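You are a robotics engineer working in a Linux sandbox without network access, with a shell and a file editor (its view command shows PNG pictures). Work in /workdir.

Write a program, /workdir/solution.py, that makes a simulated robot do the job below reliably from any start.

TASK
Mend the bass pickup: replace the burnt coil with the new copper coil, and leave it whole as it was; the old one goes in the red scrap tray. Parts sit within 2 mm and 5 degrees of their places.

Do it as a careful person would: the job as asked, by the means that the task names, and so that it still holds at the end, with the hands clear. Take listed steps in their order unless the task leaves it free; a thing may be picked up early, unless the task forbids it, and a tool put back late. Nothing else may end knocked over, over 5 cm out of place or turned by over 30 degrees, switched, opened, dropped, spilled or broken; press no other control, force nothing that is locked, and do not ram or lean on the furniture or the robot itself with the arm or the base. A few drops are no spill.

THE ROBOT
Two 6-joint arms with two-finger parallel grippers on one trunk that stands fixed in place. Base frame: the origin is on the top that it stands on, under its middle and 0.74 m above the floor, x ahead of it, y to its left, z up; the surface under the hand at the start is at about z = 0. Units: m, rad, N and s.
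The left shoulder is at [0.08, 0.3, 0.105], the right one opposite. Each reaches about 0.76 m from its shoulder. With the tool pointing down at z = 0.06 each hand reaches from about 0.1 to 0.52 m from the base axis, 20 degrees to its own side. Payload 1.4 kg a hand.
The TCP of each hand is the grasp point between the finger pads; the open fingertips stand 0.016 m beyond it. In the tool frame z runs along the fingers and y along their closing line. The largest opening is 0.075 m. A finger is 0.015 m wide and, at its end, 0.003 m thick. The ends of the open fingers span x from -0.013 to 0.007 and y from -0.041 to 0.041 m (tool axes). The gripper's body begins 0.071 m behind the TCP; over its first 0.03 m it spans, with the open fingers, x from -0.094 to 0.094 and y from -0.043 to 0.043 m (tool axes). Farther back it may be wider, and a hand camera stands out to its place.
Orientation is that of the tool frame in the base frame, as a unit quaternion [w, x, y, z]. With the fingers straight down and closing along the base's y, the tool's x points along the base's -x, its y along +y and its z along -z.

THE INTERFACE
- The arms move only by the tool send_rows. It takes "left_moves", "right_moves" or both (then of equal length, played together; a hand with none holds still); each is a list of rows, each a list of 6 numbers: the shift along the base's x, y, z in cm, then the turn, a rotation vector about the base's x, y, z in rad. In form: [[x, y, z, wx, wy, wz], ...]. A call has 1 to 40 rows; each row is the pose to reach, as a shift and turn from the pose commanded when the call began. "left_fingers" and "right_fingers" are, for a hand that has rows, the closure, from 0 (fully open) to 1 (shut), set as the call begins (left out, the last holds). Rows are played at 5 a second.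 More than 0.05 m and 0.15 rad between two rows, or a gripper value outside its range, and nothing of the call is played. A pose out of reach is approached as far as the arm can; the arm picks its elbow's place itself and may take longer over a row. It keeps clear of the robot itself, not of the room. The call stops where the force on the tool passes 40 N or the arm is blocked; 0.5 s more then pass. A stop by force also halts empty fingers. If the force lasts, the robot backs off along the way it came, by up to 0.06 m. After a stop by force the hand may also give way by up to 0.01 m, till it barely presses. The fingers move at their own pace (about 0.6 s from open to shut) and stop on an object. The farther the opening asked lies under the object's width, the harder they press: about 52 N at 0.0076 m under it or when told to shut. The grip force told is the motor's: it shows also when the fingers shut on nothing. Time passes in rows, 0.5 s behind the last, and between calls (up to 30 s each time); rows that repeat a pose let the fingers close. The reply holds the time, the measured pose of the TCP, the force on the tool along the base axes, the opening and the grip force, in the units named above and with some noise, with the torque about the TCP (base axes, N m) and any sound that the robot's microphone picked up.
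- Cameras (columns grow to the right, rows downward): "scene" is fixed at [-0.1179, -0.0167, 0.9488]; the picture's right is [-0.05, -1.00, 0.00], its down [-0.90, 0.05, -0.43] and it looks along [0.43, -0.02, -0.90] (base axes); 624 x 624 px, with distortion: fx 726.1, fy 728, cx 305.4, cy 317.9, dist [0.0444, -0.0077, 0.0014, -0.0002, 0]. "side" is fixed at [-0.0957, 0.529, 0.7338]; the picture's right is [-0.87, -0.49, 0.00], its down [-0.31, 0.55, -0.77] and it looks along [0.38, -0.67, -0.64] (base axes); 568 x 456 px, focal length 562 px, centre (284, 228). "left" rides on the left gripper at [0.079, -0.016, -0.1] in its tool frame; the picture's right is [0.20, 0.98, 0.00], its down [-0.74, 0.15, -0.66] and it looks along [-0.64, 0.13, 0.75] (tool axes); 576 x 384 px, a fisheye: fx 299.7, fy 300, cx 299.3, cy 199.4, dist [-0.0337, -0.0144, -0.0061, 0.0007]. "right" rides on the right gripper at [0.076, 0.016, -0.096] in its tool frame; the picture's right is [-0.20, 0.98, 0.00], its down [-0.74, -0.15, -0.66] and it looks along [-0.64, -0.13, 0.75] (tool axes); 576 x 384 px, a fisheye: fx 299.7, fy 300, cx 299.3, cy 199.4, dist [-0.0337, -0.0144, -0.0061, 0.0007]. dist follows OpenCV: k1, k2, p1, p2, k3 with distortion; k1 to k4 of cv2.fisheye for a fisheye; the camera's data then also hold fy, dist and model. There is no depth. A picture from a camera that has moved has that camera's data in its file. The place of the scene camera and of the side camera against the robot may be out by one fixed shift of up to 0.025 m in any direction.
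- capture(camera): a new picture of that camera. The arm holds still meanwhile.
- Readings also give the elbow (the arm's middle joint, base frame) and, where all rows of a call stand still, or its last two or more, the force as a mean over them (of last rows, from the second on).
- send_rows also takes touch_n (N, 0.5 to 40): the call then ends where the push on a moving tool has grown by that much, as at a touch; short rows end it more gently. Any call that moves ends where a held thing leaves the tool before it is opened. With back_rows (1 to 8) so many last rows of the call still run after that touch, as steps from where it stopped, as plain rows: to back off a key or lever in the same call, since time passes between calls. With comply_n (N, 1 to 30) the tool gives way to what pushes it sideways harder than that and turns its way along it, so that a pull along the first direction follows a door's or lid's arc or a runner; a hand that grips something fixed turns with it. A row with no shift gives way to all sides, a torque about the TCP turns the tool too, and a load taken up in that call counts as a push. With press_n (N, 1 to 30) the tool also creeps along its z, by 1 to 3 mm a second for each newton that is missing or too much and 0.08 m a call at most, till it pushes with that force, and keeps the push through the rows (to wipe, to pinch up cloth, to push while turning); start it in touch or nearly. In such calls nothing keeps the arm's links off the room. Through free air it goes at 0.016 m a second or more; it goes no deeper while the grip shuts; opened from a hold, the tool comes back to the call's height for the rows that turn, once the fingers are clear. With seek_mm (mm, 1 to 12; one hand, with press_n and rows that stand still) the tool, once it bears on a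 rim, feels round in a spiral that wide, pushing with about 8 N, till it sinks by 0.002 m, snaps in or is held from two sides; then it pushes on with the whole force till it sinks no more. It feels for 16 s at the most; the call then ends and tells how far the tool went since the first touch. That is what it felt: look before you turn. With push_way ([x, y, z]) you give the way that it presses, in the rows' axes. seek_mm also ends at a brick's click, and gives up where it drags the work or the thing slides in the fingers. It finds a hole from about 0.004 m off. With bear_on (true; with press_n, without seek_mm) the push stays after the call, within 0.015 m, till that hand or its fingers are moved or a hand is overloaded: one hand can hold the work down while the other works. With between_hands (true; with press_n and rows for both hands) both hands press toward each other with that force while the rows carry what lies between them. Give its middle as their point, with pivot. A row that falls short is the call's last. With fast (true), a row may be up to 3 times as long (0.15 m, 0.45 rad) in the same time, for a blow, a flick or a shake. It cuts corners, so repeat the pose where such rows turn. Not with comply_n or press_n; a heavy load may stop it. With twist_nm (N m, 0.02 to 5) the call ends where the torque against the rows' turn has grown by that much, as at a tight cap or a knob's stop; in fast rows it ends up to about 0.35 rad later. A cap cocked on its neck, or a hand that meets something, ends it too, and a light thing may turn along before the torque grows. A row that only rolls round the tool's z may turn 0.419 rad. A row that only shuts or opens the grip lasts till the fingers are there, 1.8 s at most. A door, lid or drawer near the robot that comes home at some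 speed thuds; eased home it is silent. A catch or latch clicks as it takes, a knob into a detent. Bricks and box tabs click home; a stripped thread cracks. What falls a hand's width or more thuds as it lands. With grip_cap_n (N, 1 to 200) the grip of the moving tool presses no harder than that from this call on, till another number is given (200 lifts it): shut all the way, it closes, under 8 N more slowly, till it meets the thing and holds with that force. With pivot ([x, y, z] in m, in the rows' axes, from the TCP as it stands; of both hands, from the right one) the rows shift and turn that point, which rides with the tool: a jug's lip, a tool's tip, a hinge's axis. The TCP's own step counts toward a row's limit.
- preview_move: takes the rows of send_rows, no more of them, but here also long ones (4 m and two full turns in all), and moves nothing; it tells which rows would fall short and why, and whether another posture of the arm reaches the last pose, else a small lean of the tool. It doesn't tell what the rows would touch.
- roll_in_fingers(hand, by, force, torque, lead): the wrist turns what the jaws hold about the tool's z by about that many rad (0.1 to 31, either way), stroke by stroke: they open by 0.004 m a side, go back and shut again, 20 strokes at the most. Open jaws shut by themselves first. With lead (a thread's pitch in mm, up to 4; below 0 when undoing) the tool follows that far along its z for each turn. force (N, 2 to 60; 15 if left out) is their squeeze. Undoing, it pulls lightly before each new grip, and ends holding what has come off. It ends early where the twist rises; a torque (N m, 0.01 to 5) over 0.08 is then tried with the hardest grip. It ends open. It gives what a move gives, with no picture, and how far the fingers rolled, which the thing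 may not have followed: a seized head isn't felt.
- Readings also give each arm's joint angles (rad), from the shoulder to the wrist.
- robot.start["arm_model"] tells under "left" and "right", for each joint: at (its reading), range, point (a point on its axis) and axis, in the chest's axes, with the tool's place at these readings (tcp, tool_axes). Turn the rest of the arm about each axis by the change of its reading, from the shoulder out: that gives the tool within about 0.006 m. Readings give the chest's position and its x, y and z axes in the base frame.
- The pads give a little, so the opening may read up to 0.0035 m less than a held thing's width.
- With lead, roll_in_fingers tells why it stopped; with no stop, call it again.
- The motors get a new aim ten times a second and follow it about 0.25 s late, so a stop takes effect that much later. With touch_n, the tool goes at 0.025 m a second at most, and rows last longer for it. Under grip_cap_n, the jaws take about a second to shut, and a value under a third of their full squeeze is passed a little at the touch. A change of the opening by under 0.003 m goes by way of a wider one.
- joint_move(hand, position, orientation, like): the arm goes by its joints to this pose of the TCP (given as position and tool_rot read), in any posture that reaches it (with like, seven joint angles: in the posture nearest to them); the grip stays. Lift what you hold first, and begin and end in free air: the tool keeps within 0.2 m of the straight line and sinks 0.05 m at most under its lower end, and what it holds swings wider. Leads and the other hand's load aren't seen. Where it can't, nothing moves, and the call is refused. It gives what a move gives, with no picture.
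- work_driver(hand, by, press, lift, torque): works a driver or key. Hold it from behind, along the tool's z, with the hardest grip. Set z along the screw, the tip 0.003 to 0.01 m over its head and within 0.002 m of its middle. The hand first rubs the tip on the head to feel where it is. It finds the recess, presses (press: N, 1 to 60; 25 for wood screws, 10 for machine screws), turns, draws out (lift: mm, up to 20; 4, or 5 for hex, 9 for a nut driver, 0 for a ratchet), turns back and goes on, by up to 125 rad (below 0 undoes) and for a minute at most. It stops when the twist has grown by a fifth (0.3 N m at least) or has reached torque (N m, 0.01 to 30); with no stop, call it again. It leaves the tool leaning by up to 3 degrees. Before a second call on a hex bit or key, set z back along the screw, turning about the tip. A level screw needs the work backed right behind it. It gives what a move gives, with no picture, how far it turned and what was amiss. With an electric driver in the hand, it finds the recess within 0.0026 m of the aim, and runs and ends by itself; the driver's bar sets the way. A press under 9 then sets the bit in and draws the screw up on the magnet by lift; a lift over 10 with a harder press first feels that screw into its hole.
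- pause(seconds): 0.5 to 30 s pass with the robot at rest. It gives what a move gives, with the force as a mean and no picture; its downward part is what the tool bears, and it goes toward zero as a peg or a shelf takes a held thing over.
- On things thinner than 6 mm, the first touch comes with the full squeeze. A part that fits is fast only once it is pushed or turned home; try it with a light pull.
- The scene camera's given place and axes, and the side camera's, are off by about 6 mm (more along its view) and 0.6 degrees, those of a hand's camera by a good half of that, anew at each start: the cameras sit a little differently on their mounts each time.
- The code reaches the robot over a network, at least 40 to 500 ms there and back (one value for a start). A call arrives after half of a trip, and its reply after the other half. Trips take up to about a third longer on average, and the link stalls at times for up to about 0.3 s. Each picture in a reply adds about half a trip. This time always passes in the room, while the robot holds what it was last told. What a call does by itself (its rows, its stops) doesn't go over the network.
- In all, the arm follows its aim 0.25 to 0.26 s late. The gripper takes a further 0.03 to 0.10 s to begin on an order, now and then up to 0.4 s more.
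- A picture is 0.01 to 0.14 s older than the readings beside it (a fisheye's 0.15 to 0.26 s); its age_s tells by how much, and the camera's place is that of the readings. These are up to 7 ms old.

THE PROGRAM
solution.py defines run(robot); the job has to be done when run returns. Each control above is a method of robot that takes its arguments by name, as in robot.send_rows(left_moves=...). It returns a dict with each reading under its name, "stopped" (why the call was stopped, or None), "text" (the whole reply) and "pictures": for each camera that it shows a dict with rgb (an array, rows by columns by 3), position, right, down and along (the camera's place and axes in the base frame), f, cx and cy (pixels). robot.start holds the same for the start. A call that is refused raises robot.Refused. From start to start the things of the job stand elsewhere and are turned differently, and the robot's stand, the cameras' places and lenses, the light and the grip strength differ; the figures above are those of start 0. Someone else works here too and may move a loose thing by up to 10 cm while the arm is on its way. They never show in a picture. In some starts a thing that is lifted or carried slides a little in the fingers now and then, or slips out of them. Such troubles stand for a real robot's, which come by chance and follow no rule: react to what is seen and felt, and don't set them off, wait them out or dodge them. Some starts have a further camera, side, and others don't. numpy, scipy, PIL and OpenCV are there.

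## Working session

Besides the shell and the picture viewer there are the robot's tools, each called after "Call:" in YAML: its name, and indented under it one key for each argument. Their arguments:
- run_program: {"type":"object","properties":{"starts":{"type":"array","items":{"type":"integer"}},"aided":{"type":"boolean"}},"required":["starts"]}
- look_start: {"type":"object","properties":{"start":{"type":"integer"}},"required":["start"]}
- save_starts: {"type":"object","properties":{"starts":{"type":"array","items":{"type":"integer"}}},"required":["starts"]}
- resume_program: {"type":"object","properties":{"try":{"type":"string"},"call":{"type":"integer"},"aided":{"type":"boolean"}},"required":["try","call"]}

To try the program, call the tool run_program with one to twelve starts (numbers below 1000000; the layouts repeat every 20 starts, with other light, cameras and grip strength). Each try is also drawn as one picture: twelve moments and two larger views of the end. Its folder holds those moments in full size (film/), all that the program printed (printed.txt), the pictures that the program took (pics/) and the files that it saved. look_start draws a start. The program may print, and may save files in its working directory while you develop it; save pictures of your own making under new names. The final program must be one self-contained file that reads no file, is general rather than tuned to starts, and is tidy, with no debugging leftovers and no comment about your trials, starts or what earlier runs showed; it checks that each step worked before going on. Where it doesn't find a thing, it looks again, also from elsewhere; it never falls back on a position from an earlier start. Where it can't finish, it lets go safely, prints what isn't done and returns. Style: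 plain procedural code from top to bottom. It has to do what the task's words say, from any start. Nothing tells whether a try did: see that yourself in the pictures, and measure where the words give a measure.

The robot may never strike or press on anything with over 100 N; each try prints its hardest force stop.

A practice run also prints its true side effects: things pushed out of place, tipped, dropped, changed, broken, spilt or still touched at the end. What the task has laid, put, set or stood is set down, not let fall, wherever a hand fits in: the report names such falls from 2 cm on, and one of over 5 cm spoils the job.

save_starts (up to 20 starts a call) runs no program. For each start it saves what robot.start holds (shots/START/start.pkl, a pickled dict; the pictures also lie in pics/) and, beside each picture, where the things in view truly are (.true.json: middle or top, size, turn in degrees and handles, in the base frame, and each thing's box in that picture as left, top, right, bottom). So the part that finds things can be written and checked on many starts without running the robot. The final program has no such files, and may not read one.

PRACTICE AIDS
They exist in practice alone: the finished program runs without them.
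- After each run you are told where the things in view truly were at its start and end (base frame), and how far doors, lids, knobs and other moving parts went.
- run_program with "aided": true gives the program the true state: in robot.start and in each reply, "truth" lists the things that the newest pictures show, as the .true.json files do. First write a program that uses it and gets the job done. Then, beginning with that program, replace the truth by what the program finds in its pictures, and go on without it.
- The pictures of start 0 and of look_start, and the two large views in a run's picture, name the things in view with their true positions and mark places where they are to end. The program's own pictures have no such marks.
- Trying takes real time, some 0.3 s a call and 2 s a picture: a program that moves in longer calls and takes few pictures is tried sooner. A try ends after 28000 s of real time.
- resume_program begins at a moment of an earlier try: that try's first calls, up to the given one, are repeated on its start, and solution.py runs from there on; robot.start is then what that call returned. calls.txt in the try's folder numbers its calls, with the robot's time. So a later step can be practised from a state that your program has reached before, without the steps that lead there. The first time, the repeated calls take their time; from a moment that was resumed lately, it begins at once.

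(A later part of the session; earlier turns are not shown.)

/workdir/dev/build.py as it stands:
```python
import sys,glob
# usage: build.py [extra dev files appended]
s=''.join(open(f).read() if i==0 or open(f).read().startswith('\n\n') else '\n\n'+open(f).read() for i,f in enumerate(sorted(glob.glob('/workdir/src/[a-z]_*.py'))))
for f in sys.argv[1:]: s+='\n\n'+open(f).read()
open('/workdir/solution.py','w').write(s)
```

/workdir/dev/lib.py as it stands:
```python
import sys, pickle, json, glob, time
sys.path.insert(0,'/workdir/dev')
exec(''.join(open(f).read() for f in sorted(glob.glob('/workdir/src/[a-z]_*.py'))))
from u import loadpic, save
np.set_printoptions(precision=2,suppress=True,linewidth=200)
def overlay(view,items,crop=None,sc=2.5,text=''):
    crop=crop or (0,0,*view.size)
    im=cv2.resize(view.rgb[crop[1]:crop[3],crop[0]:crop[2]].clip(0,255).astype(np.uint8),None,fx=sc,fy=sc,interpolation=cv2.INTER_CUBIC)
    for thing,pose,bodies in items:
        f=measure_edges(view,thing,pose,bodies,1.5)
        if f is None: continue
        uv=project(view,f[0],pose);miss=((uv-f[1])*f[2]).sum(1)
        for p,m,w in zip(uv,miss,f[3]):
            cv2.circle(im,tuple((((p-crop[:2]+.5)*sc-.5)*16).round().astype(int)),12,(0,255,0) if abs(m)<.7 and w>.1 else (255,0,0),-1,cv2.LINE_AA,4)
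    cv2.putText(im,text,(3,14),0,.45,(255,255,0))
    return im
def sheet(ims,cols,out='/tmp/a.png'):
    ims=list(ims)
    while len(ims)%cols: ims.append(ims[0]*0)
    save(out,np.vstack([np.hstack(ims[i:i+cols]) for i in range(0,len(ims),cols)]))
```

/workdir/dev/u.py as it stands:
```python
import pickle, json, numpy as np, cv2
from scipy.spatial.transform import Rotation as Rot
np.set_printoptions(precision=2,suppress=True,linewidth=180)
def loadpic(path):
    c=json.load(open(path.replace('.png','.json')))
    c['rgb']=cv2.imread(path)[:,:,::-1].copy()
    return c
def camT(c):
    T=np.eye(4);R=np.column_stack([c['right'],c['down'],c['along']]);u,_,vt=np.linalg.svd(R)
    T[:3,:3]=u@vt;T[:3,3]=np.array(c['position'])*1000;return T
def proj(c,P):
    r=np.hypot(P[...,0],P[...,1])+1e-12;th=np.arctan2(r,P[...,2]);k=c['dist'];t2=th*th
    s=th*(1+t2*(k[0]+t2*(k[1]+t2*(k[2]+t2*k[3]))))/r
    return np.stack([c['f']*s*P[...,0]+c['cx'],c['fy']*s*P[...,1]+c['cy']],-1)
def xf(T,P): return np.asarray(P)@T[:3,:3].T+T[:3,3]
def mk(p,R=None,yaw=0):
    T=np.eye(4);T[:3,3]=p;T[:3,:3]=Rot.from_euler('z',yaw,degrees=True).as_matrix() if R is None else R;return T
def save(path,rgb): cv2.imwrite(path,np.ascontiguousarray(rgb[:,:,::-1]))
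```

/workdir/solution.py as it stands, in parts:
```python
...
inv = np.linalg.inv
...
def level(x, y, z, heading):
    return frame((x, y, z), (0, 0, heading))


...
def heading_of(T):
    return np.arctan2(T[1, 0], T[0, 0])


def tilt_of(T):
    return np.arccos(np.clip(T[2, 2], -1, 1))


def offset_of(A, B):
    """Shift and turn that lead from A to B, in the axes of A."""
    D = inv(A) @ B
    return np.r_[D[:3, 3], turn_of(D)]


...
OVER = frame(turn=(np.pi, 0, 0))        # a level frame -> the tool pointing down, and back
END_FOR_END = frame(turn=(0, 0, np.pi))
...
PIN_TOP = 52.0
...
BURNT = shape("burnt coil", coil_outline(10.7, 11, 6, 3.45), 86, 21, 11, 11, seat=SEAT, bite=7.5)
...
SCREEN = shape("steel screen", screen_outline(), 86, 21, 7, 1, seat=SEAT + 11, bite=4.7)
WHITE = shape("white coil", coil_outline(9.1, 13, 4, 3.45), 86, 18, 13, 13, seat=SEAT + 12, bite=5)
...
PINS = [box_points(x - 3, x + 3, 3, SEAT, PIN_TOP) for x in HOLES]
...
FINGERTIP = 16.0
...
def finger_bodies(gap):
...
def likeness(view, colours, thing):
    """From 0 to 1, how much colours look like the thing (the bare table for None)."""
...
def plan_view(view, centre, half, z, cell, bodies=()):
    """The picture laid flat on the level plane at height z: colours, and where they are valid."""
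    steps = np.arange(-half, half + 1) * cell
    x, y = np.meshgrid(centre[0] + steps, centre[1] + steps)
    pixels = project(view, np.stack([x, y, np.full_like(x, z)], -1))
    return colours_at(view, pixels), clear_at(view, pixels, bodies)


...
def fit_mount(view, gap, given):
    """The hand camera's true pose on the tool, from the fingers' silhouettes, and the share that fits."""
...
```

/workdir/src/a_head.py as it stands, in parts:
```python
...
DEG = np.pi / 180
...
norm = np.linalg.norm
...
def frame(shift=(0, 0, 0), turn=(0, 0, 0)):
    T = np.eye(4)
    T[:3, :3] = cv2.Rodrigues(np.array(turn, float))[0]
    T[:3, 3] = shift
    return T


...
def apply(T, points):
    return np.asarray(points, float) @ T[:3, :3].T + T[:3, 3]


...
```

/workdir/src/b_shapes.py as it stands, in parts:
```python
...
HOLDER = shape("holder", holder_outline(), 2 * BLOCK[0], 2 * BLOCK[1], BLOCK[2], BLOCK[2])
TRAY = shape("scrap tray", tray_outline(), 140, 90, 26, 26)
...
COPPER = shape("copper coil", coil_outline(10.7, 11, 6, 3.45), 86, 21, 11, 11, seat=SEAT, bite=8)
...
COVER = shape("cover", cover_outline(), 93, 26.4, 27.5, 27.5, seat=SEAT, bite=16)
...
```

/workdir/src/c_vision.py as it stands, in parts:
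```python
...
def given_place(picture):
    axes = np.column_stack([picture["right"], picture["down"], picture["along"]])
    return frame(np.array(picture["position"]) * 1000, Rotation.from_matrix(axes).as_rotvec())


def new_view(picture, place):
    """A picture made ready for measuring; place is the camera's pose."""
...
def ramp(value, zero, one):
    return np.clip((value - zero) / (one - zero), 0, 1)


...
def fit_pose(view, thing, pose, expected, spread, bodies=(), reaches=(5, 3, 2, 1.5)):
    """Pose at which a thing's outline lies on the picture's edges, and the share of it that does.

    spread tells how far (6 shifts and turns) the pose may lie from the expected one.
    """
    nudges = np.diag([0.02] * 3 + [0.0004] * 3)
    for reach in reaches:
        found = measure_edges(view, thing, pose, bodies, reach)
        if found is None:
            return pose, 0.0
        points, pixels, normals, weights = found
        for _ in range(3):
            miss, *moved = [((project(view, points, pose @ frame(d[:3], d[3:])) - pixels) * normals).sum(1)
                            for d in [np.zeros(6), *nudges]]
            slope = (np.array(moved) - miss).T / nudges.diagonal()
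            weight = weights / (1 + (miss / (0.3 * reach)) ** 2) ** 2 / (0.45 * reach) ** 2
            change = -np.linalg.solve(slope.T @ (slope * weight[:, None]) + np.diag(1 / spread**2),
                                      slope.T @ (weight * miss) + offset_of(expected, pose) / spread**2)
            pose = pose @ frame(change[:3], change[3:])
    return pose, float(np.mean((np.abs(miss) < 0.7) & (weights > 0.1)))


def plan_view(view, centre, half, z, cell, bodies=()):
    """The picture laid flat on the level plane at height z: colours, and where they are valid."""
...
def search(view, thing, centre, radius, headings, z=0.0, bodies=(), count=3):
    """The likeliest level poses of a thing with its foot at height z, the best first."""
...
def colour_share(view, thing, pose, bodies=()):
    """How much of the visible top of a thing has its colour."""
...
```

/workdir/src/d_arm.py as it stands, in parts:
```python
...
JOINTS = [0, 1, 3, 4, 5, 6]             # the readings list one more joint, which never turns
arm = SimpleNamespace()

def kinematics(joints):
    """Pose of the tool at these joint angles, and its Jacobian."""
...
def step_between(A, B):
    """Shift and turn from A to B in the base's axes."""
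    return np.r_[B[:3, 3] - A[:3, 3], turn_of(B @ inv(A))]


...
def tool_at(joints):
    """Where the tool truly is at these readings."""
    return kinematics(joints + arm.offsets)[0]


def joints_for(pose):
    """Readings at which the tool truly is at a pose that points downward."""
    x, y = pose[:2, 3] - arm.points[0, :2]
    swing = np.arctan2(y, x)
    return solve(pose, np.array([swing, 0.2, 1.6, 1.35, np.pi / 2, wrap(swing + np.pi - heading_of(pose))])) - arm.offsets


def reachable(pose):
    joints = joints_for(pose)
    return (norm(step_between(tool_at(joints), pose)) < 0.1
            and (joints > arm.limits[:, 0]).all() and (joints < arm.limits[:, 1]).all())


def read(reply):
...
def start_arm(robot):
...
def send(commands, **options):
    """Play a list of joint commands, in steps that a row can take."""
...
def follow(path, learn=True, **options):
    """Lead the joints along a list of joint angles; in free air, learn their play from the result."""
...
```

```bash
cd /workdir && python3 - <<'EOF'
p='src/c_vision.py';s=open(p).read()
s=s.replace("return pose, float(np.mean((np.abs(miss) < 0.7) & (weights > 0.1)))\n\n\ndef plan_view","good = np.exp(-(miss / 0.8) ** 4) * ramp(weights, 0, 0.2)\n    return pose, float(good.sum() / max(len(good), 0.4 * len(thing.outline)))\n\n\ndef plan_view")
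open(p,'w').write(s)
EOF
cat > /tmp/t3.py <<'EOF'
exec(open('/workdir/dev/lib.py').read())
names={'holder':'blue pickup cover','copper coil':'copper coil','scrap tray':'red scrap tray'}
for s in range(20):
    st=pickle.load(open(f'shots/{s}/start.pkl','rb'))
    T={}
    for c in ('scene','side','right','left'):
        for t in json.load(open(f'shots/{s}/pics/000_{c}.true.json'))['things']: T.setdefault(t['name'],t)
    out=f'{s:2d}'
    for cam in ('scene','side'):
        v=new_view(st['pictures'][cam],given_place(st['pictures'][cam]))
        for th in (HOLDER,COPPER,TRAY):
            t0=time.time();R=[]
            for g in search(v,th,(260,-130),330,np.arange(0,180,5)*DEG,count=3):
                b=[apply(g@frame((0,0,25)),COVER.body)] if th is HOLDER else []
                p,sh=fit_pose(v,th,g,g,np.array([10,10,20,1*DEG,1*DEG,5*DEG]),b)
                tr=T.get(names[th.name]);d=norm(p[:2,3]-np.array(tr['centre'][:2])*1000) if tr else -1
                R.append((sh,colour_share(v,th,p,b),d))
            ok=[r for r in R if r[2]<45];bad=[r for r in R if r[2]>=45]
            f=lambda L:'%2d/%2d'%tuple(min(99,x*100) for x in max(L,key=lambda r:r[0]*r[1])[:2]) if L else '  -  '
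            out+=f' | {f(ok)} x{f(bad)}'
        out+=' ||'
    print(out,'%.1fs'%(time.time()-t0))
EOF
python3 /tmp/t3.py
```

```text
 0 | 99/99 x38/92 | 90/99 x41/58 | 50/99 x33/64 || | 75/99 x16/84 | 93/99 x46/55 | 43/82 x89/97 || 1.0s
 1 | 94/99 x31/95 | 95/99 x52/52 | 78/99 x  -   || |   -   x21/88 | 99/99 x41/77 | 94/99 x  -   || 1.1s
 2 | 82/99 x37/98 | 96/99 x53/53 | 64/70 x20/57 || | 53/99 x28/99 | 98/99 x76/ 0 | 50/99 x21/76 || 0.9s
 3 | 93/99 x32/90 | 89/99 x41/58 | 52/99 x32/76 || | 75/99 x31/99 | 97/99 x50/52 | 79/99 x25/79 || 1.0s
 4 | 99/99 x31/99 | 86/99 x48/58 | 66/99 x38/94 || | 55/99 x40/99 | 96/99 x37/27 | 76/99 x41/82 || 1.1s
 5 | 98/99 x42/80 | 98/99 x45/52 | 98/99 x44/82 || | 67/99 x56/84 | 95/99 x45/55 | 70/99 x  -   || 0.9s
 6 | 75/99 x44/91 | 80/99 x  -   | 69/99 x20/76 || | 98/99 x42/99 | 31/41 x36/38 | 96/99 x13/50 || 1.1s
 7 | 91/99 x48/77 | 93/99 x43/56 | 71/99 x44/82 || | 50/66 x53/32 | 99/99 x45/73 | 67/94 x39/64 || 0.9s
 8 | 86/99 x49/98 | 96/99 x54/54 | 28/70 x17/66 || | 98/99 x40/99 | 93/99 x49/61 | 93/99 x  -   || 1.6s
 9 | 59/99 x30/19 | 79/99 x  -   | 99/99 x  -   || | 33/64 x46/37 | 98/99 x43/84 | 78/97 x27/77 || 1.0s
10 | 75/99 x47/72 | 78/99 x  -   | 89/99 x  -   || | 57/99 x65/98 | 88/99 x48/61 | 86/99 x12/76 || 0.9s
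11 | 77/99 x49/83 | 94/99 x  -   | 94/97 x  -   || | 51/99 x24/66 | 94/99 x59/56 | 67/98 x  -   || 1.2s
12 | 99/99 x36/99 | 86/99 x53/58 | 77/99 x37/87 || | 73/85 x20/97 | 94/99 x49/ 0 | 78/98 x41/82 || 1.0s
13 | 97/99 x32/46 | 92/99 x41/56 | 65/99 x51/94 || | 57/99 x36/99 | 97/99 x56/52 | 53/99 x39/76 || 0.9s
14 | 88/99 x50/17 | 86/99 x51/54 | 99/99 x40/70 || | 77/99 x26/93 | 89/99 x50/52 | 77/94 x45/70 || 1.0s
15 | 99/99 x44/68 | 72/99 x39/52 | 81/99 x37/70 || | 69/99 x17/99 | 94/99 x52/49 | 87/99 x20/75 || 1.0s
16 | 92/99 x42/99 | 82/99 x47/58 | 55/99 x  -   || | 70/99 x27/71 | 92/99 x66/ 0 | 56/99 x21/76 || 0.9s
17 | 99/99 x44/63 | 80/99 x46/58 | 75/99 x36/82 || | 76/99 x20/81 | 81/99 x50/62 | 78/99 x41/82 || 1.0s
18 | 99/99 x36/86 | 76/99 x47/58 | 69/99 x33/76 || | 50/99 x25/89 | 93/99 x53/52 | 78/99 x  -   || 0.9s
19 | 98/99 x16/66 | 94/99 x46/58 | 85/99 x36/70 || | 69/99 x34/99 | 93/99 x54/53 | 68/96 x21/75 || 0.9s
```

```bash
cd /workdir
cat >> src/d_arm.py <<'EOF'


def path_through(poses, pace=20):
    """Joint angles that lead the tool through these poses, about pace mm apart."""
    path = [arm.joints]
    for pose in poses:
        start, end = path[-1], joints_for(pose)
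        count = int(max(norm(pose[:3, 3] - tool_at(start)[:3, 3]) / pace, np.abs(end - start).max() / 0.12)) + 1
        path.extend(np.linspace(start, end, count + 1)[1:])
    return [np.clip(joints, *arm.limits.T) for joints in path[1:]]


def glide(goal, pace=10, **options):
    """A short, straight move."""
    path = path_through([goal], pace)
    follow(path + path[-1:], **options)


def sway(poses):
    """Go through poses and come to rest at the last while rocking the joints, which undoes their friction.

    The joints rock against each other, so the tool hardly moves and gives way easily.
    """
    path = [joints_for(pose) for pose in poses] + [joints_for(poses[-1])] * 6
    excess = np.r_[np.full(len(poses), 0.004), np.linspace(0.003, -0.006, 6)]
    rocked = [joints + (-1) ** k * np.array([1, 1, -1, 1, 1, 1]) * (arm.play + extra)
              for k, (joints, extra) in enumerate(zip(path, excess))]
    send([*np.repeat(rocked, 2, axis=0), path[-1]])


def settle(goal, tolerance):
    """Bring the tool to a pose nearby in free air, to within tolerance at the ends of a part."""
    for _ in range(3):
        miss = offset_of(goal, arm.tool)
        if norm([*miss[:2], 0.7 * miss[2], 30 * miss[5]]) < tolerance:
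            return
        sway([goal])
        if not arm.stopped:
            arm.command, arm.doubt = arm.joints.copy(), np.full(6, 0.15)


def set_fingers(opening):
    send([arm.command] * 2, right_fingers=float(np.clip(1 - opening / 75, 0, 1)), grip_cap_n=GRIP_FORCE)
EOF
sed -i 's/^arm = SimpleNamespace()$/GRIP_FORCE = 20\narm = SimpleNamespace()/' src/d_arm.py
cat > src/e_look.py <<'EOF'


# ---------------------------------------------------------------- what is where
# Each thing's pose is where it was last seen or laid. stack lists the parts on the pins.

THINGS = [HOLDER, TRAY, BURNT, COPPER, SCREEN, WHITE, COVER]
COILS = [BURNT, COPPER, WHITE]
ON_TABLE = np.array([8, 8, 2.5, 0.6 * DEG, 0.6 * DEG, 5 * DEG])
ROUGH = np.array([20, 20, 20, 5 * DEG, 5 * DEG, 8 * DEG])
TABLE_MIDDLE = (260, -130)
LOOKOUTS = [(170, -230), (330, -330), (380, -170), (330, -10), (190, 30), (230, -400)]
stack = []


class Unfinished(Exception):
    """The job cannot go on."""


def is_in(thing, things):
    return any(thing is other for other in things)


def seat_of(part, height=None):
    """A part's pose on the pins, or with its foot at a given height above them."""
    turned = END_FOR_END if HOLDER.reversed and is_in(part, COILS) else np.eye(4)
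    return HOLDER.pose @ frame((0, 0, part.seat if height is None else height)) @ turned


def bodies_near(thing, holder=None):
    """What may hide a thing: the pins, the parts on them and the part in the hand."""
    holder = HOLDER.pose if holder is None else holder
    bodies = []
    if arm.held is not None and thing is not arm.held:
        bodies.append(apply(arm.tool @ arm.grip, arm.held.body))
    if thing is HOLDER and holder is not None:
        bodies += [apply(holder, part.body + [0, 0, part.seat]) for part in stack]
        bodies += [apply(holder, pin) for pin in PINS]
    elif is_in(thing, stack) and thing.seat + thing.height < PIN_TOP - 5:
        bodies += [apply(holder, np.maximum(pin, [-99, -99, thing.seat + thing.face + 3])) for pin in PINS]
    return bodies


def look():
    picture = arm.robot.capture(camera="right")["pictures"]["right"]
    view = new_view(picture, arm.tool @ arm.mount)
    view.hidden = [apply(arm.tool, body) for body in finger_bodies(arm.gap)]
    return view


def recognise(view, thing, guesses, spread, least=0.55):
    """The best fit of a thing near one of the guesses; None where none fits in outline and colour."""
    best = None
    for guess in guesses:
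        pose = guess
        for reaches in ((7, 5, 3), (3, 2, 1.5)):
            bodies = bodies_near(thing, pose if thing is HOLDER else None)
            pose, share = fit_pose(view, thing, pose, guess, spread, bodies, reaches)
        if is_in(thing, COILS):
            turned, other = fit_pose(view, thing, pose @ END_FOR_END, guess @ END_FOR_END, spread, bodies, (2, 1.5))
            pose, share = (turned, other) if other > share else (pose, share)
        score = share * min(1, colour_share(view, thing, pose, bodies) / 0.75)
        if score > least:
            best, least = pose, score
    return best


def sight(view, thing, centre, radius, spread=ON_TABLE, least=0.55):
    """Search a picture for a thing that lies on the table within radius of centre."""
    guesses = search(view, thing, centre, radius, np.arange(0, 180, 4) * DEG, bodies=bodies_near(None))
    return recognise(view, thing, guesses, spread, least)


def facing(pose):
    """Of a thing's two ends, the pose with x toward the one that the wrist turns to more easily."""
    return min((pose, pose @ END_FOR_END), key=lambda T: abs(joints_for(T @ OVER)[5]))


def above(pose, height):
    """The tool pointing down over a thing, along its length."""
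    return level(*pose[:2, 3], height, heading_of(facing(pose))) @ OVER


def headroom(tool):
    """How much higher the tool has to be to travel. A part is carried low, and raised only over the pins."""
    if arm.held is None:
        return 72 + FINGERTIP - tool[2, 3]
    x, y, z = apply(inv(HOLDER.pose) @ tool @ arm.grip, arm.held.body).T
    distance = np.hypot(np.maximum(np.abs(x) - 43, 0), y).min()
    return np.clip(PIN_TOP + 22 - distance, 38, PIN_TOP + 7) - z.min()


def route_to(goal):
    start, end = arm.joints, joints_for(goal)
    count = int(max(norm(goal[:3, 3] - arm.tool[:3, 3]) / 19, np.abs(end - start).max() / 0.115)) + 1
    poses = []
    for share in np.linspace(0, 1, count + 1):
        pose = tool_at(start + share * (end - start))
        pose[:3, 3] = arm.tool[:3, 3] + share * (goal[:3, 3] - arm.tool[:3, 3])
        pose[2, 3] += max(0, headroom(pose))
        poses.append(pose)
    return path_through([poses[0], *poses, poses[-1], goal, goal])


def travel(goal):
    """Up to a safe height, across, and down to a pose."""
    follow(route_to(goal))


def can_travel(goal):
    """Whether the arm reaches a pose, clear of the robot's own body."""
    if not reachable(goal):
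        return False
    path, start = route_to(goal), kinematics(arm.command)[0]
    rows = [(step_between(start, kinematics(joints)[0]) / [10, 10, 10, 1, 1, 1]).tolist() for joints in path[::-3][::-1]]
    return "fall short" not in arm.robot.preview_move(right_moves=rows)["text"]


def hints(thing):
    """Places where a thing may be, from the overhead camera and from looking around with the hand."""
    for lookout in [None] + LOOKOUTS:
        if lookout is not None:
            swing = np.arctan2(lookout[1] - arm.points[0, 1], lookout[0] - arm.points[0, 0])
            travel(level(*lookout, 140, swing + np.pi) @ OVER)
            yield sight(look(), thing, lookout, 200, ROUGH, 0.35)
        picture = arm.robot.capture(camera="scene")["pictures"]["scene"]
        yield sight(new_view(picture, given_place(picture)), thing, TABLE_MIDDLE, 330, ROUGH * [1, 1, 1, 0.2, 0.2, 1], 0.35)


def find(thing, spread=ON_TABLE):
    """Find a thing on the table and see it from straight above."""
    for hint in hints(thing):
        if hint is not None and reachable(above(hint, 60)):
            travel(above(hint, 115))
            pose = sight(look(), thing, hint[:2, 3], 120, spread)
            if pose is not None:
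                thing.pose = pose
                return
    raise Unfinished(f"the {thing.name} was not found")


def calibrate():
    """Find the holder, and from several views of it and of the fingers the arm's and the camera's errors."""
    find(HOLDER, ROUGH)
    HOLDER.pose = facing(HOLDER.pose)
    given, mounts, views = arm.mount, [], []
    for x, y, z, turn in ((10, 0, 125, 0), (10, -90, 125, 0), (-10, -30, 115, -70), (-20, -10, 115, -130),
                          (0, 70, 120, -40), (10, 0, 100, 0)):
        goal = level(*HOLDER.pose[:2, 3], 0, heading_of(HOLDER.pose)) @ level(x, y, z, turn * DEG) @ OVER
        if not reachable(goal @ frame((0, 0, 30))):
            continue
        travel(goal)
        view = look()
        guesses = search(view, HOLDER, HOLDER.pose[:2, 3], 35, heading_of(HOLDER.pose) + np.arange(-9, 10, 3) * DEG, count=2)
        pose = recognise(view, HOLDER, guesses, ROUGH, 0.6)
        if pose is None:
            continue
        views.append((arm.joints, inv(view.place) @ pose))
        mount, share = fit_mount(view, arm.gap, given)
        if share > 0.6:
            mounts.append(offset_of(given, mount))
            middle = np.median(mounts, axis=0)
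            arm.mount = given @ frame(middle[:3], middle[3:])

        def misses(unknown):
            holder = level(*unknown[5:7], 0, unknown[7])
            seen = [offset_of(holder, kinematics(joints + np.r_[0, unknown[:5]])[0] @ arm.mount @ place) for joints, place in views]
            return np.r_[(np.array(seen) / [1, 1, 0.6, 0.012, 0.008, 0.005]).ravel(), unknown[:5] / [0.03, 0.03, 0.05, 0.05, 0.08]]

        unknown = least_squares(misses, np.r_[arm.offsets[1:], HOLDER.pose[:2, 3], heading_of(HOLDER.pose)], loss="soft_l1").x
        arm.offsets = np.r_[0, unknown[:5]]
        arm.tool = tool_at(arm.joints)
        HOLDER.pose = level(*unknown[5:7], 0, unknown[7])
    if len(views) < 3 or not mounts:
        raise Unfinished("the hand camera could not be calibrated on the holder")


def see_holder(view):
    """Refit the holder, which takes up the arm's error in this posture. True if it is seen."""
    guess, spread = level(*HOLDER.pose[:2, 3], 0, heading_of(HOLDER.pose)), np.array([4, 4, 1.5, 0.3 * DEG, 0.3 * DEG, DEG])
    pose = recognise(view, HOLDER, [guess], spread, 0.65)
    if pose is None:
        guesses = search(view, HOLDER, guess[:2, 3], 15, heading_of(guess) + np.array([-2, 0, 2]) * DEG, bodies=bodies_near(HOLDER))
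        pose = recognise(view, HOLDER, guesses, spread, 0.5)
    if pose is not None:
        HOLDER.pose = pose
    return pose is not None


def see_held(view):
    """Refit the part in the hand, which may have slid or swung between the pads. True if it is seen."""
    part, spread = arm.held, np.array([3, 0.6, 2, 0.7 * DEG, 3 * DEG, 0.8 * DEG])
    pitch = np.arctan2(arm.grip[2, 0], abs(arm.grip[0, 0]))
    ends = np.eye(4) if arm.grip[0, 0] > 0 else END_FOR_END
    grip = frame(arm.grip[:3, 3] * [1, 0, 1]) @ OVER @ ends @ frame(turn=(0, pitch, 0))
    pose = recognise(view, part, [arm.tool @ grip], spread, 0.7)
    if pose is None:
        guesses = [arm.tool @ frame((x, 0, z)) @ grip @ frame(turn=(0, turn * DEG, 0))
                   for x in (0, -6, 6) for z in (0, 5) for turn in (0, -9, 9)]
        pose = recognise(view, part, guesses, spread * [1.5, 1, 1.5, 1, 2, 1], 0.45)
    if pose is not None:
        arm.grip = inv(arm.tool) @ pose
    return pose is not None


def free_spot(view, near, heading):
    """The nearest pose in this view with bare table under a part and the open fingers, or None."""
    cell, half = 2.5, 110
    colours, valid = plan_view(view, near, half, 0, cell, bodies_near(None))
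    bare = cv2.medianBlur((valid & (likeness(view, colours, None) > 0.4)).astype(np.uint8), 3)
    for thing in THINGS:
        if thing.pose is not None and thing is not arm.held and not is_in(thing, stack):
            corners = (apply(thing.pose, thing.body)[:, :2] - near) / cell + half
            cv2.fillConvexPoly(bare, cv2.convexHull(corners.round().astype(np.int32)), 0)
    x, y = np.tensordot(level(0, 0, 0, -heading)[:2, :2], np.meshgrid(*[np.arange(-28, 29) * cell] * 2), 1)
    room = ((np.abs(x) < 54) & (np.abs(y) < 36)).astype(np.uint8)
    rows, columns = np.nonzero(cv2.erode(bare, room, borderValue=0)[::2, ::2])
    offsets = (2 * np.column_stack([columns, rows]) - half) * cell
    for offset in sorted(offsets, key=norm)[:200]:
        spot = level(*(near + offset), 0, heading)
        if norm(spot[:2, 3] - arm.points[0, :2]) > 190 and reachable(above(spot, 70)):
            return spot
    return None
EOF
cat > src/f_job.py <<'EOF'


# ---------------------------------------------------------------- handling the parts

def grip_on(part, pose):
    """The tool's pose for gripping a part at its middle, with the camera over the x end of pose."""
    return pose @ frame((0, 0, part.height - part.bite + FINGERTIP)) @ OVER


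def raised(pose, height):
    return frame((0, 0, height)) @ pose


def holding():
    """Whether the part is still between the fingers; notes where it was lost if not."""
    if arm.held is not None and not -4 < arm.gap - arm.held.width < 2:
        print(f"The {arm.held.name} is not in the fingers.")
        arm.held.pose, arm.held = arm.tool @ arm.grip, None
    return arm.held is not None


def pinch(part, pose, way):
    """Grip a part that lies at pose and lift it clear. Returns the view of it in the hand, or None."""
    goal = grip_on(part, way)
    glide(goal)
    settle(goal, 1.3)
    set_fingers(0)
    arm.held, arm.grip = part, inv(arm.tool) @ pose
    if not holding():
        set_fingers(part.width + 20)
        glide(raised(arm.tool, 30))
        return None
    clear = PIN_TOP + 7 - part.seat if is_in(part, stack) else 25
    glide(raised(goal, clear), pace=6)
    if is_in(part, stack):
        stack.pop()
    view = look()
    if holding() and see_held(view):
        return view
    return None


def take_off(part):
    """Lift the top part off the pins."""
    set_fingers(part.width + 20)
    travel(raised(grip_on(part, HOLDER.pose @ frame((0, 0, part.seat))), PIN_TOP + 12 - part.seat - part.height + part.bite))
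    view = look()
    if not see_holder(view):
        raise Unfinished("the holder is not seen")
    seen = recognise(view, part, [seat_of(part)], np.array([1, 1, 1, 0.5 * DEG, 0.5 * DEG, DEG]), 0.4)
    if seen is not None and part is WHITE:
        HOLDER.reversed = (inv(HOLDER.pose) @ seen)[0, 0] < 0
    return pinch(part, seat_of(part), HOLDER.pose @ frame((0, 0, part.seat)))


def take_up(part):
    """Pick a part up from the table."""
    set_fingers(part.width + 20)
    for _ in range(4):
        if part.pose is None:
            find(part)
        ways = [part.pose, part.pose @ END_FOR_END]
        if not is_in(part, COILS):
            ways = [facing(part.pose)]
        elif HOLDER.reversed:
            ways.reverse()
        way = next((way for way in ways if can_travel(grip_on(part, way))), None)
        if way is None:
            raise Unfinished(f"the {part.name} is out of reach")
        travel(raised(grip_on(part, way), part.bite + 20))
        view = look()
        seen = recognise(view, part, [part.pose], ON_TABLE, 0.65)
        if seen is None:
            seen = sight(view, part, part.pose[:2, 3], 110)
        if seen is not None and not is_in(part, COILS) and (inv(part.pose) @ seen)[0, 0] < 0:
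            seen = seen @ END_FOR_END
        ends, last, part.pose = inv(part.pose) @ way, part.pose, seen
        if seen is not None and norm(offset_of(last, seen) * [1, 1, 0, 0, 0, 60]) < 8:
            glide(raised(grip_on(part, seen @ ends), part.bite + 8))
            return pinch(part, seen, seen @ ends)
    return None


def let_go():
    part = arm.held
    part.pose = arm.tool @ arm.grip
    arm.held = None
    send([arm.joints])
    set_fingers(part.width + 20)
    glide(raised(arm.tool, part.bite + 18))


def set_down(pose):
    """Carry the part in the hand to a pose on a surface and lay it there."""
    travel(raised(pose, 14) @ inv(arm.grip))
    if not holding():
        return False
    see_held(look())
    glide(raised(pose, -2) @ inv(arm.grip), pace=4, learn=False)
    if not holding():
        return False
    let_go()
    return True


def park(part, view):
    heading = heading_of(arm.tool @ arm.grip)
    spot = free_spot(view, HOLDER.pose[:2, 3], heading)
    if spot is None:
        raise Unfinished("no room")
    if set_down(spot):
        part.pose = recognise(look(), part, [part.pose], ON_TABLE, 0.5)


def line_up(part, height):
    """Steer the part in the hand by sight till it hangs over the pins with its foot at this height."""
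    for _ in range(5):
        view = look()
        if not (holding() and see_holder(view) and see_held(view)):
            return False
        goal = over_pins(part, height)
        miss = offset_of(goal, arm.tool @ arm.grip)
        if abs(miss[0]) < 0.5 and abs(miss[1]) + 30 * abs(miss[5]) < 0.6 and abs(miss[2]) < 1.5 and norm(miss[3:5]) < 1.2 * DEG:
            return True
        settle(goal @ inv(arm.grip), 0.4)
    return True


def over_pins(part, height):
    goal = seat_of(part, height)
    return goal if is_in(part, COILS) or (inv(goal) @ arm.tool @ arm.grip)[0, 0] > 0 else goal @ END_FOR_END


def foot_height():
    return (inv(HOLDER.pose) @ arm.tool @ arm.grip)[2, 3]


def put_on(part):
    hover = PIN_TOP + 3
    travel(over_pins(part, hover + 2) @ inv(arm.grip))
    for _ in range(5):
        if not line_up(part, hover):
            return False
        for low in [*np.arange(PIN_TOP - 5, part.seat + 4, -9), part.seat - 3]:
            heights = np.linspace(foot_height(), low, 4)[1:]
            sway([over_pins(part, height) @ inv(arm.grip) for height in heights])
            if not holding() or foot_height() > max(low + 2.5, part.seat + 1.5):
                break
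        view = look()
        if not (holding() and see_holder(view) and see_held(view)):
            return False
        if foot_height() < part.seat + 1.3:
            let_go()
            stack.append(part)
            view = look()
            see_holder(view)
            part.pose = recognise(view, part, [seat_of(part)], np.array([2, 2, 3, DEG, 2 * DEG, 2 * DEG]), 0.4)
            return True
        glide(over_pins(part, hover) @ inv(arm.grip), pace=4)
    return False


def mend():
    calibrate()
    find(COPPER)
    for part in (COVER, WHITE, SCREEN):
        view = take_off(part)
        if view is None:
            raise Unfinished(part.name + " lost")
        park(part, view)
    find(TRAY)
    if take_off(BURNT) is None:
        raise Unfinished("burnt lost")
    goal = above(TRAY.pose, 0) @ OVER
    goal = goal if arm.grip[0, 0] > 0 else goal @ END_FOR_END
    set_down(raised(goal, 4))
    BURNT.pose = recognise(look(), BURNT, [BURNT.pose], ON_TABLE, 0.4)
    for part in (COPPER, SCREEN, WHITE, COVER):
        view = take_up(part)
        if view is None:
            raise Unfinished(part.name + " lost")
        if not reachable(over_pins(part, PIN_TOP) @ inv(arm.grip)):
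            heading = heading_of(arm.tool @ arm.grip) + (arm.joints[5] - np.sign(arm.joints[5]) * -1.5)
            spot = free_spot(view, arm.tool[:2, 3], heading)
            set_down(spot)
            view = take_up(part)
        if not put_on(part):
            raise Unfinished(part.name + " not fitted")


def run(robot):
    start_arm(robot)
    arm.mount, arm.held = inv(arm.tool) @ given_place(robot.start["pictures"]["right"]), None
    for thing in THINGS:
        thing.pose = None
    HOLDER.reversed = False
    stack[:] = [BURNT, SCREEN, WHITE, COVER]
    try:
        mend()
    except (Unfinished, robot.Refused) as reason:
        print(f"Not finished: {reason}.")
    glide(raised(arm.tool, 50))
EOF
cat > dev/trace.py <<'EOF'
# ---- development wrapper: logs to trace.txt / trace.pkl
import pickle as _pk, functools as _ft, traceback as _tb
np.set_printoptions(precision=2,suppress=True,linewidth=220)
_T=SimpleNamespace(depth=0,calls=0,lines=[],fits=[],time=0,truth=None,views={},robot=None)
def _log(*a): _T.lines.append(f'{_T.calls:3d} '+' '*_T.depth+' '.join(str(x) for x in a))
def _p(T): return 'None' if T is None else '(%.1f %.1f %.1f h%.1f t%.1f)'%(*T[:3,3],heading_of(T)/DEG,min(tilt_of(T),np.pi-tilt_of(T))/DEG)
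def _o(o): return '[%.2f %.2f %.2f | %.1f %.1f %.1f]'%(*o[:3],*(o[3:]/DEG))
def _fmt(x):
    if isinstance(x,SimpleNamespace): return getattr(x,'name','view')
    if isinstance(x,np.ndarray) and x.shape==(4,4): return _p(x)
    if isinstance(x,float): return '%.1f'%x
    if callable(x): return x.__name__
    return str(x)[:40]
class _Robot:
    def __init__(s,r): s.r=r; s.start=r.start; s.Refused=r.Refused
    def __getattr__(s,n):
        def f(**k):
            _T.calls+=1; r=getattr(s.r,n)(**k)
            if r.get('truth'): _T.truth=r['truth']
            if n=='send_rows':
                _T.time=r['time'];_T.F=r['right_wrist_force']
                if r['stopped']: _log('STOPPED',r['stopped'])
                t=r['text'].lower()
                for w in ('sound','fell short','falls short','fall short'):
                    if w in t: _log('TEXT',[l for l in r['text'].split('\n') if w in l.lower()]); break
            if n=='preview_move' and 'fall short' in r['text']: _log('PREVIEW',r['text'][:200])
            if n=='capture': _T.lastpic=(_T.calls,k['camera'])
            return r
        return f
def _wrap(name,after=None):
    if name not in globals(): return
    f=globals()[name]
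    @_ft.wraps(f)
    def g(*a,**k):
        if after is None: _log('>',name,*[_fmt(x) for x in a])
        _T.depth+=after is None
        try: r=f(*a,**k)
        finally: _T.depth-=after is None
        if after: after(r,*a,**k)
        elif r is not None and not isinstance(r,SimpleNamespace): _log('<',name,_fmt(r))
        return r
    globals()[name]=g
def _tr(thing):
    key={'holder':'cover','scrap tray':'red scrap','white coil':'white','steel screen':'screen'}.get(thing.name,thing.name)
    for t in _T.truth or []:
        if key in t['name'] and thing is not HOLDER and 'centre' in t: return f"true {[round(c*1000) for c in t['centre']]} {t['yaw']} {t['tilt']}"
    return ''
_scores=[]
def _fit(r,view,thing,*a,**k): _scores.append(r[1])
def _col(r,*a,**k): _scores.append(-r-1e-9)
def _rec(r,view,thing,guesses,spread,*a,**k):
    sc=[];
    for i,v in enumerate(_scores):
        if v<0: sc.append('/'.join('%d'%(abs(x)*100) for x in _scores[max(0,i-(2 if is_in(thing,COILS) else 1)):i+1]))
    _scores.clear()
    extra=''
    if r is not None and thing is not HOLDER and HOLDER.pose is not None and norm(r[:2,3]-HOLDER.pose[:2,3])<15:
        o=offset_of(HOLDER.pose,r if (inv(HOLDER.pose)@r)[0,0]>0 else r@END_FOR_END);extra='rel'+_o(o)
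    if r is not None and thing is arm.held: extra+=' grip'+_o(offset_of(OVER,inv(arm.tool)@(r if (inv(arm.tool)@r)[0,0]>0 else r@END_FOR_END)))
    _log('see',thing.name,'pic',view.pic[0],_p(r),' '.join(sc[:4]),extra,_tr(thing))
    _T.fits.append(dict(pic=view.pic,thing=thing.name,pose=r,guesses=list(guesses),spread=spread,place=view.place,hidden=view.hidden,bodies=bodies_near(thing,r if thing is HOLDER else None),tool=arm.tool,joints=arm.joints,gap=arm.gap,held=arm.held and arm.held.name,stack=[p.name for p in stack],holder=HOLDER.pose,truth=_T.truth))
def _nv(r,*a): r.pic=_T.lastpic
def _sw(r,poses,*a,**k): _log('sway',_o(offset_of(poses[-1]@OVER,arm.tool@OVER)),'F',_T.F)
def _gl(r,goal,*a,**k): _log('move',_p(goal),_o(offset_of(goal@OVER,arm.tool@OVER)),'gap %.1f t %.0f'%(arm.gap,_T.time))
_wrap('fit_pose',_fit);_wrap('colour_share',_col);_wrap('recognise',_rec);_wrap('new_view',_nv);_wrap('sway',_sw);_wrap('glide',_gl);_wrap('travel',_gl)
_wrap('set_fingers',lambda r,o:_log('fingers %.0f -> %.1f'%(o,arm.gap)))
_wrap('fit_mount',lambda r,*a:_log('mount',r[0][:3,3],'%.2f'%r[1]))
for _n in 'calibrate find take_off take_up pinch set_down park line_up put_on let_go free_spot fetch scrap turn_round right_up press_home recover stand_up give_up check_seated take lower'.split(): _wrap(_n)
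_print=print
def print(*a): _log('PRINT',*a); _print(*a)
_run=run
def run(robot):
    try: _run(_Robot(robot))
    except Exception: _log(_tb.format_exc()); _print(_tb.format_exc()[-600:])
    _log('offsets',arm.offsets*1000,'play',arm.play*1000,'mount',arm.mount[:3,3])
    open('trace.txt','w').write('\n'.join(_T.lines)+'\n'); _pk.dump(_T.fits,open('trace.pkl','wb'))
EOF
python3 dev/build.py dev/trace.py && python3 -c "
import solution"
```

```text
(no output)
```

Call:
run_program:
  starts: [10]
  aided: true

```text
start 10: the program ran to its end; ended at 559 s after 221 calls; force stops 0; side effects: none; picture: runs/009_start10/film.png
truly, at the start (base frame, m): copper coil middle [0.158, -0.023, 0.006], turned -109.0 degrees; white taped coil middle [0.269, -0.115, 0.044], turned -90.0 degrees; blue pickup cover middle [0.269, -0.115, 0.039], turned -90.0 degrees; scrap top [0.284, -0.275, 0.004], turned 0.0 degrees; valve shield middle [0.379, 0.275, 0.03], turned -90.0 degrees; valve shield middle [0.439, 0.275, 0.03], turned -90.0 degrees; valve shield middle [0.379, 0.219, 0.03], turned -90.0 degrees; green pilot jewel middle [0.319, 0.275, 0.009], turned -90.0 degrees; valve shield middle [0.379, 0.163, 0.03], turned -90.0 degrees; red scrap tray middle [0.284, -0.275, 0.013], turned 0.0 degrees; pointer knob middle [0.259, 0.275, 0.008], turned -100.0 degrees; red fuse cap middle [0.319, 0.163, 0.01], turned -90.0 degrees; pointer knob middle [0.259, 0.219, 0.008], turned -145.0 degrees; red patch plug middle [0.31, -0.422, 0.007], turned -90.0 degrees; pointer knob middle [0.259, 0.163, 0.008], turned -60.0 degrees; pointer knob middle [0.199, 0.275, 0.008], turned -70.0 degrees
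truly, at the end (base frame, m): copper coil middle [0.269, -0.115, 0.031], turned -90.0 degrees; blue pickup cover middle [0.269, -0.115, 0.039], turned -90.0 degrees; burnt coil middle [0.256, -0.274, 0.021], turned 180.0 degrees; scrap top [0.284, -0.275, 0.004], turned 0.0 degrees; valve shield middle [0.379, 0.275, 0.03], turned -90.0 degrees; valve shield middle [0.439, 0.275, 0.03], turned -90.0 degrees; valve shield middle [0.379, 0.219, 0.03], turned -90.0 degrees; green pilot jewel middle [0.319, 0.275, 0.009], turned -90.0 degrees; valve shield middle [0.379, 0.163, 0.03], turned -90.0 degrees; pointer knob middle [0.259, 0.275, 0.008], turned -100.0 degrees; red fuse cap middle [0.319, 0.163, 0.01], turned -90.0 degrees; pointer knob middle [0.259, 0.219, 0.008], turned -145.0 degrees; red scrap tray middle [0.284, -0.275, 0.013], turned 0.0 degrees; pointer knob middle [0.259, 0.163, 0.008], turned -60.0 degrees; pointer knob middle [0.199, 0.275, 0.008], turned -70.0 degrees; amplifier chassis middle [0.284, 0.5, 0.063], turned -90.0 degrees
```

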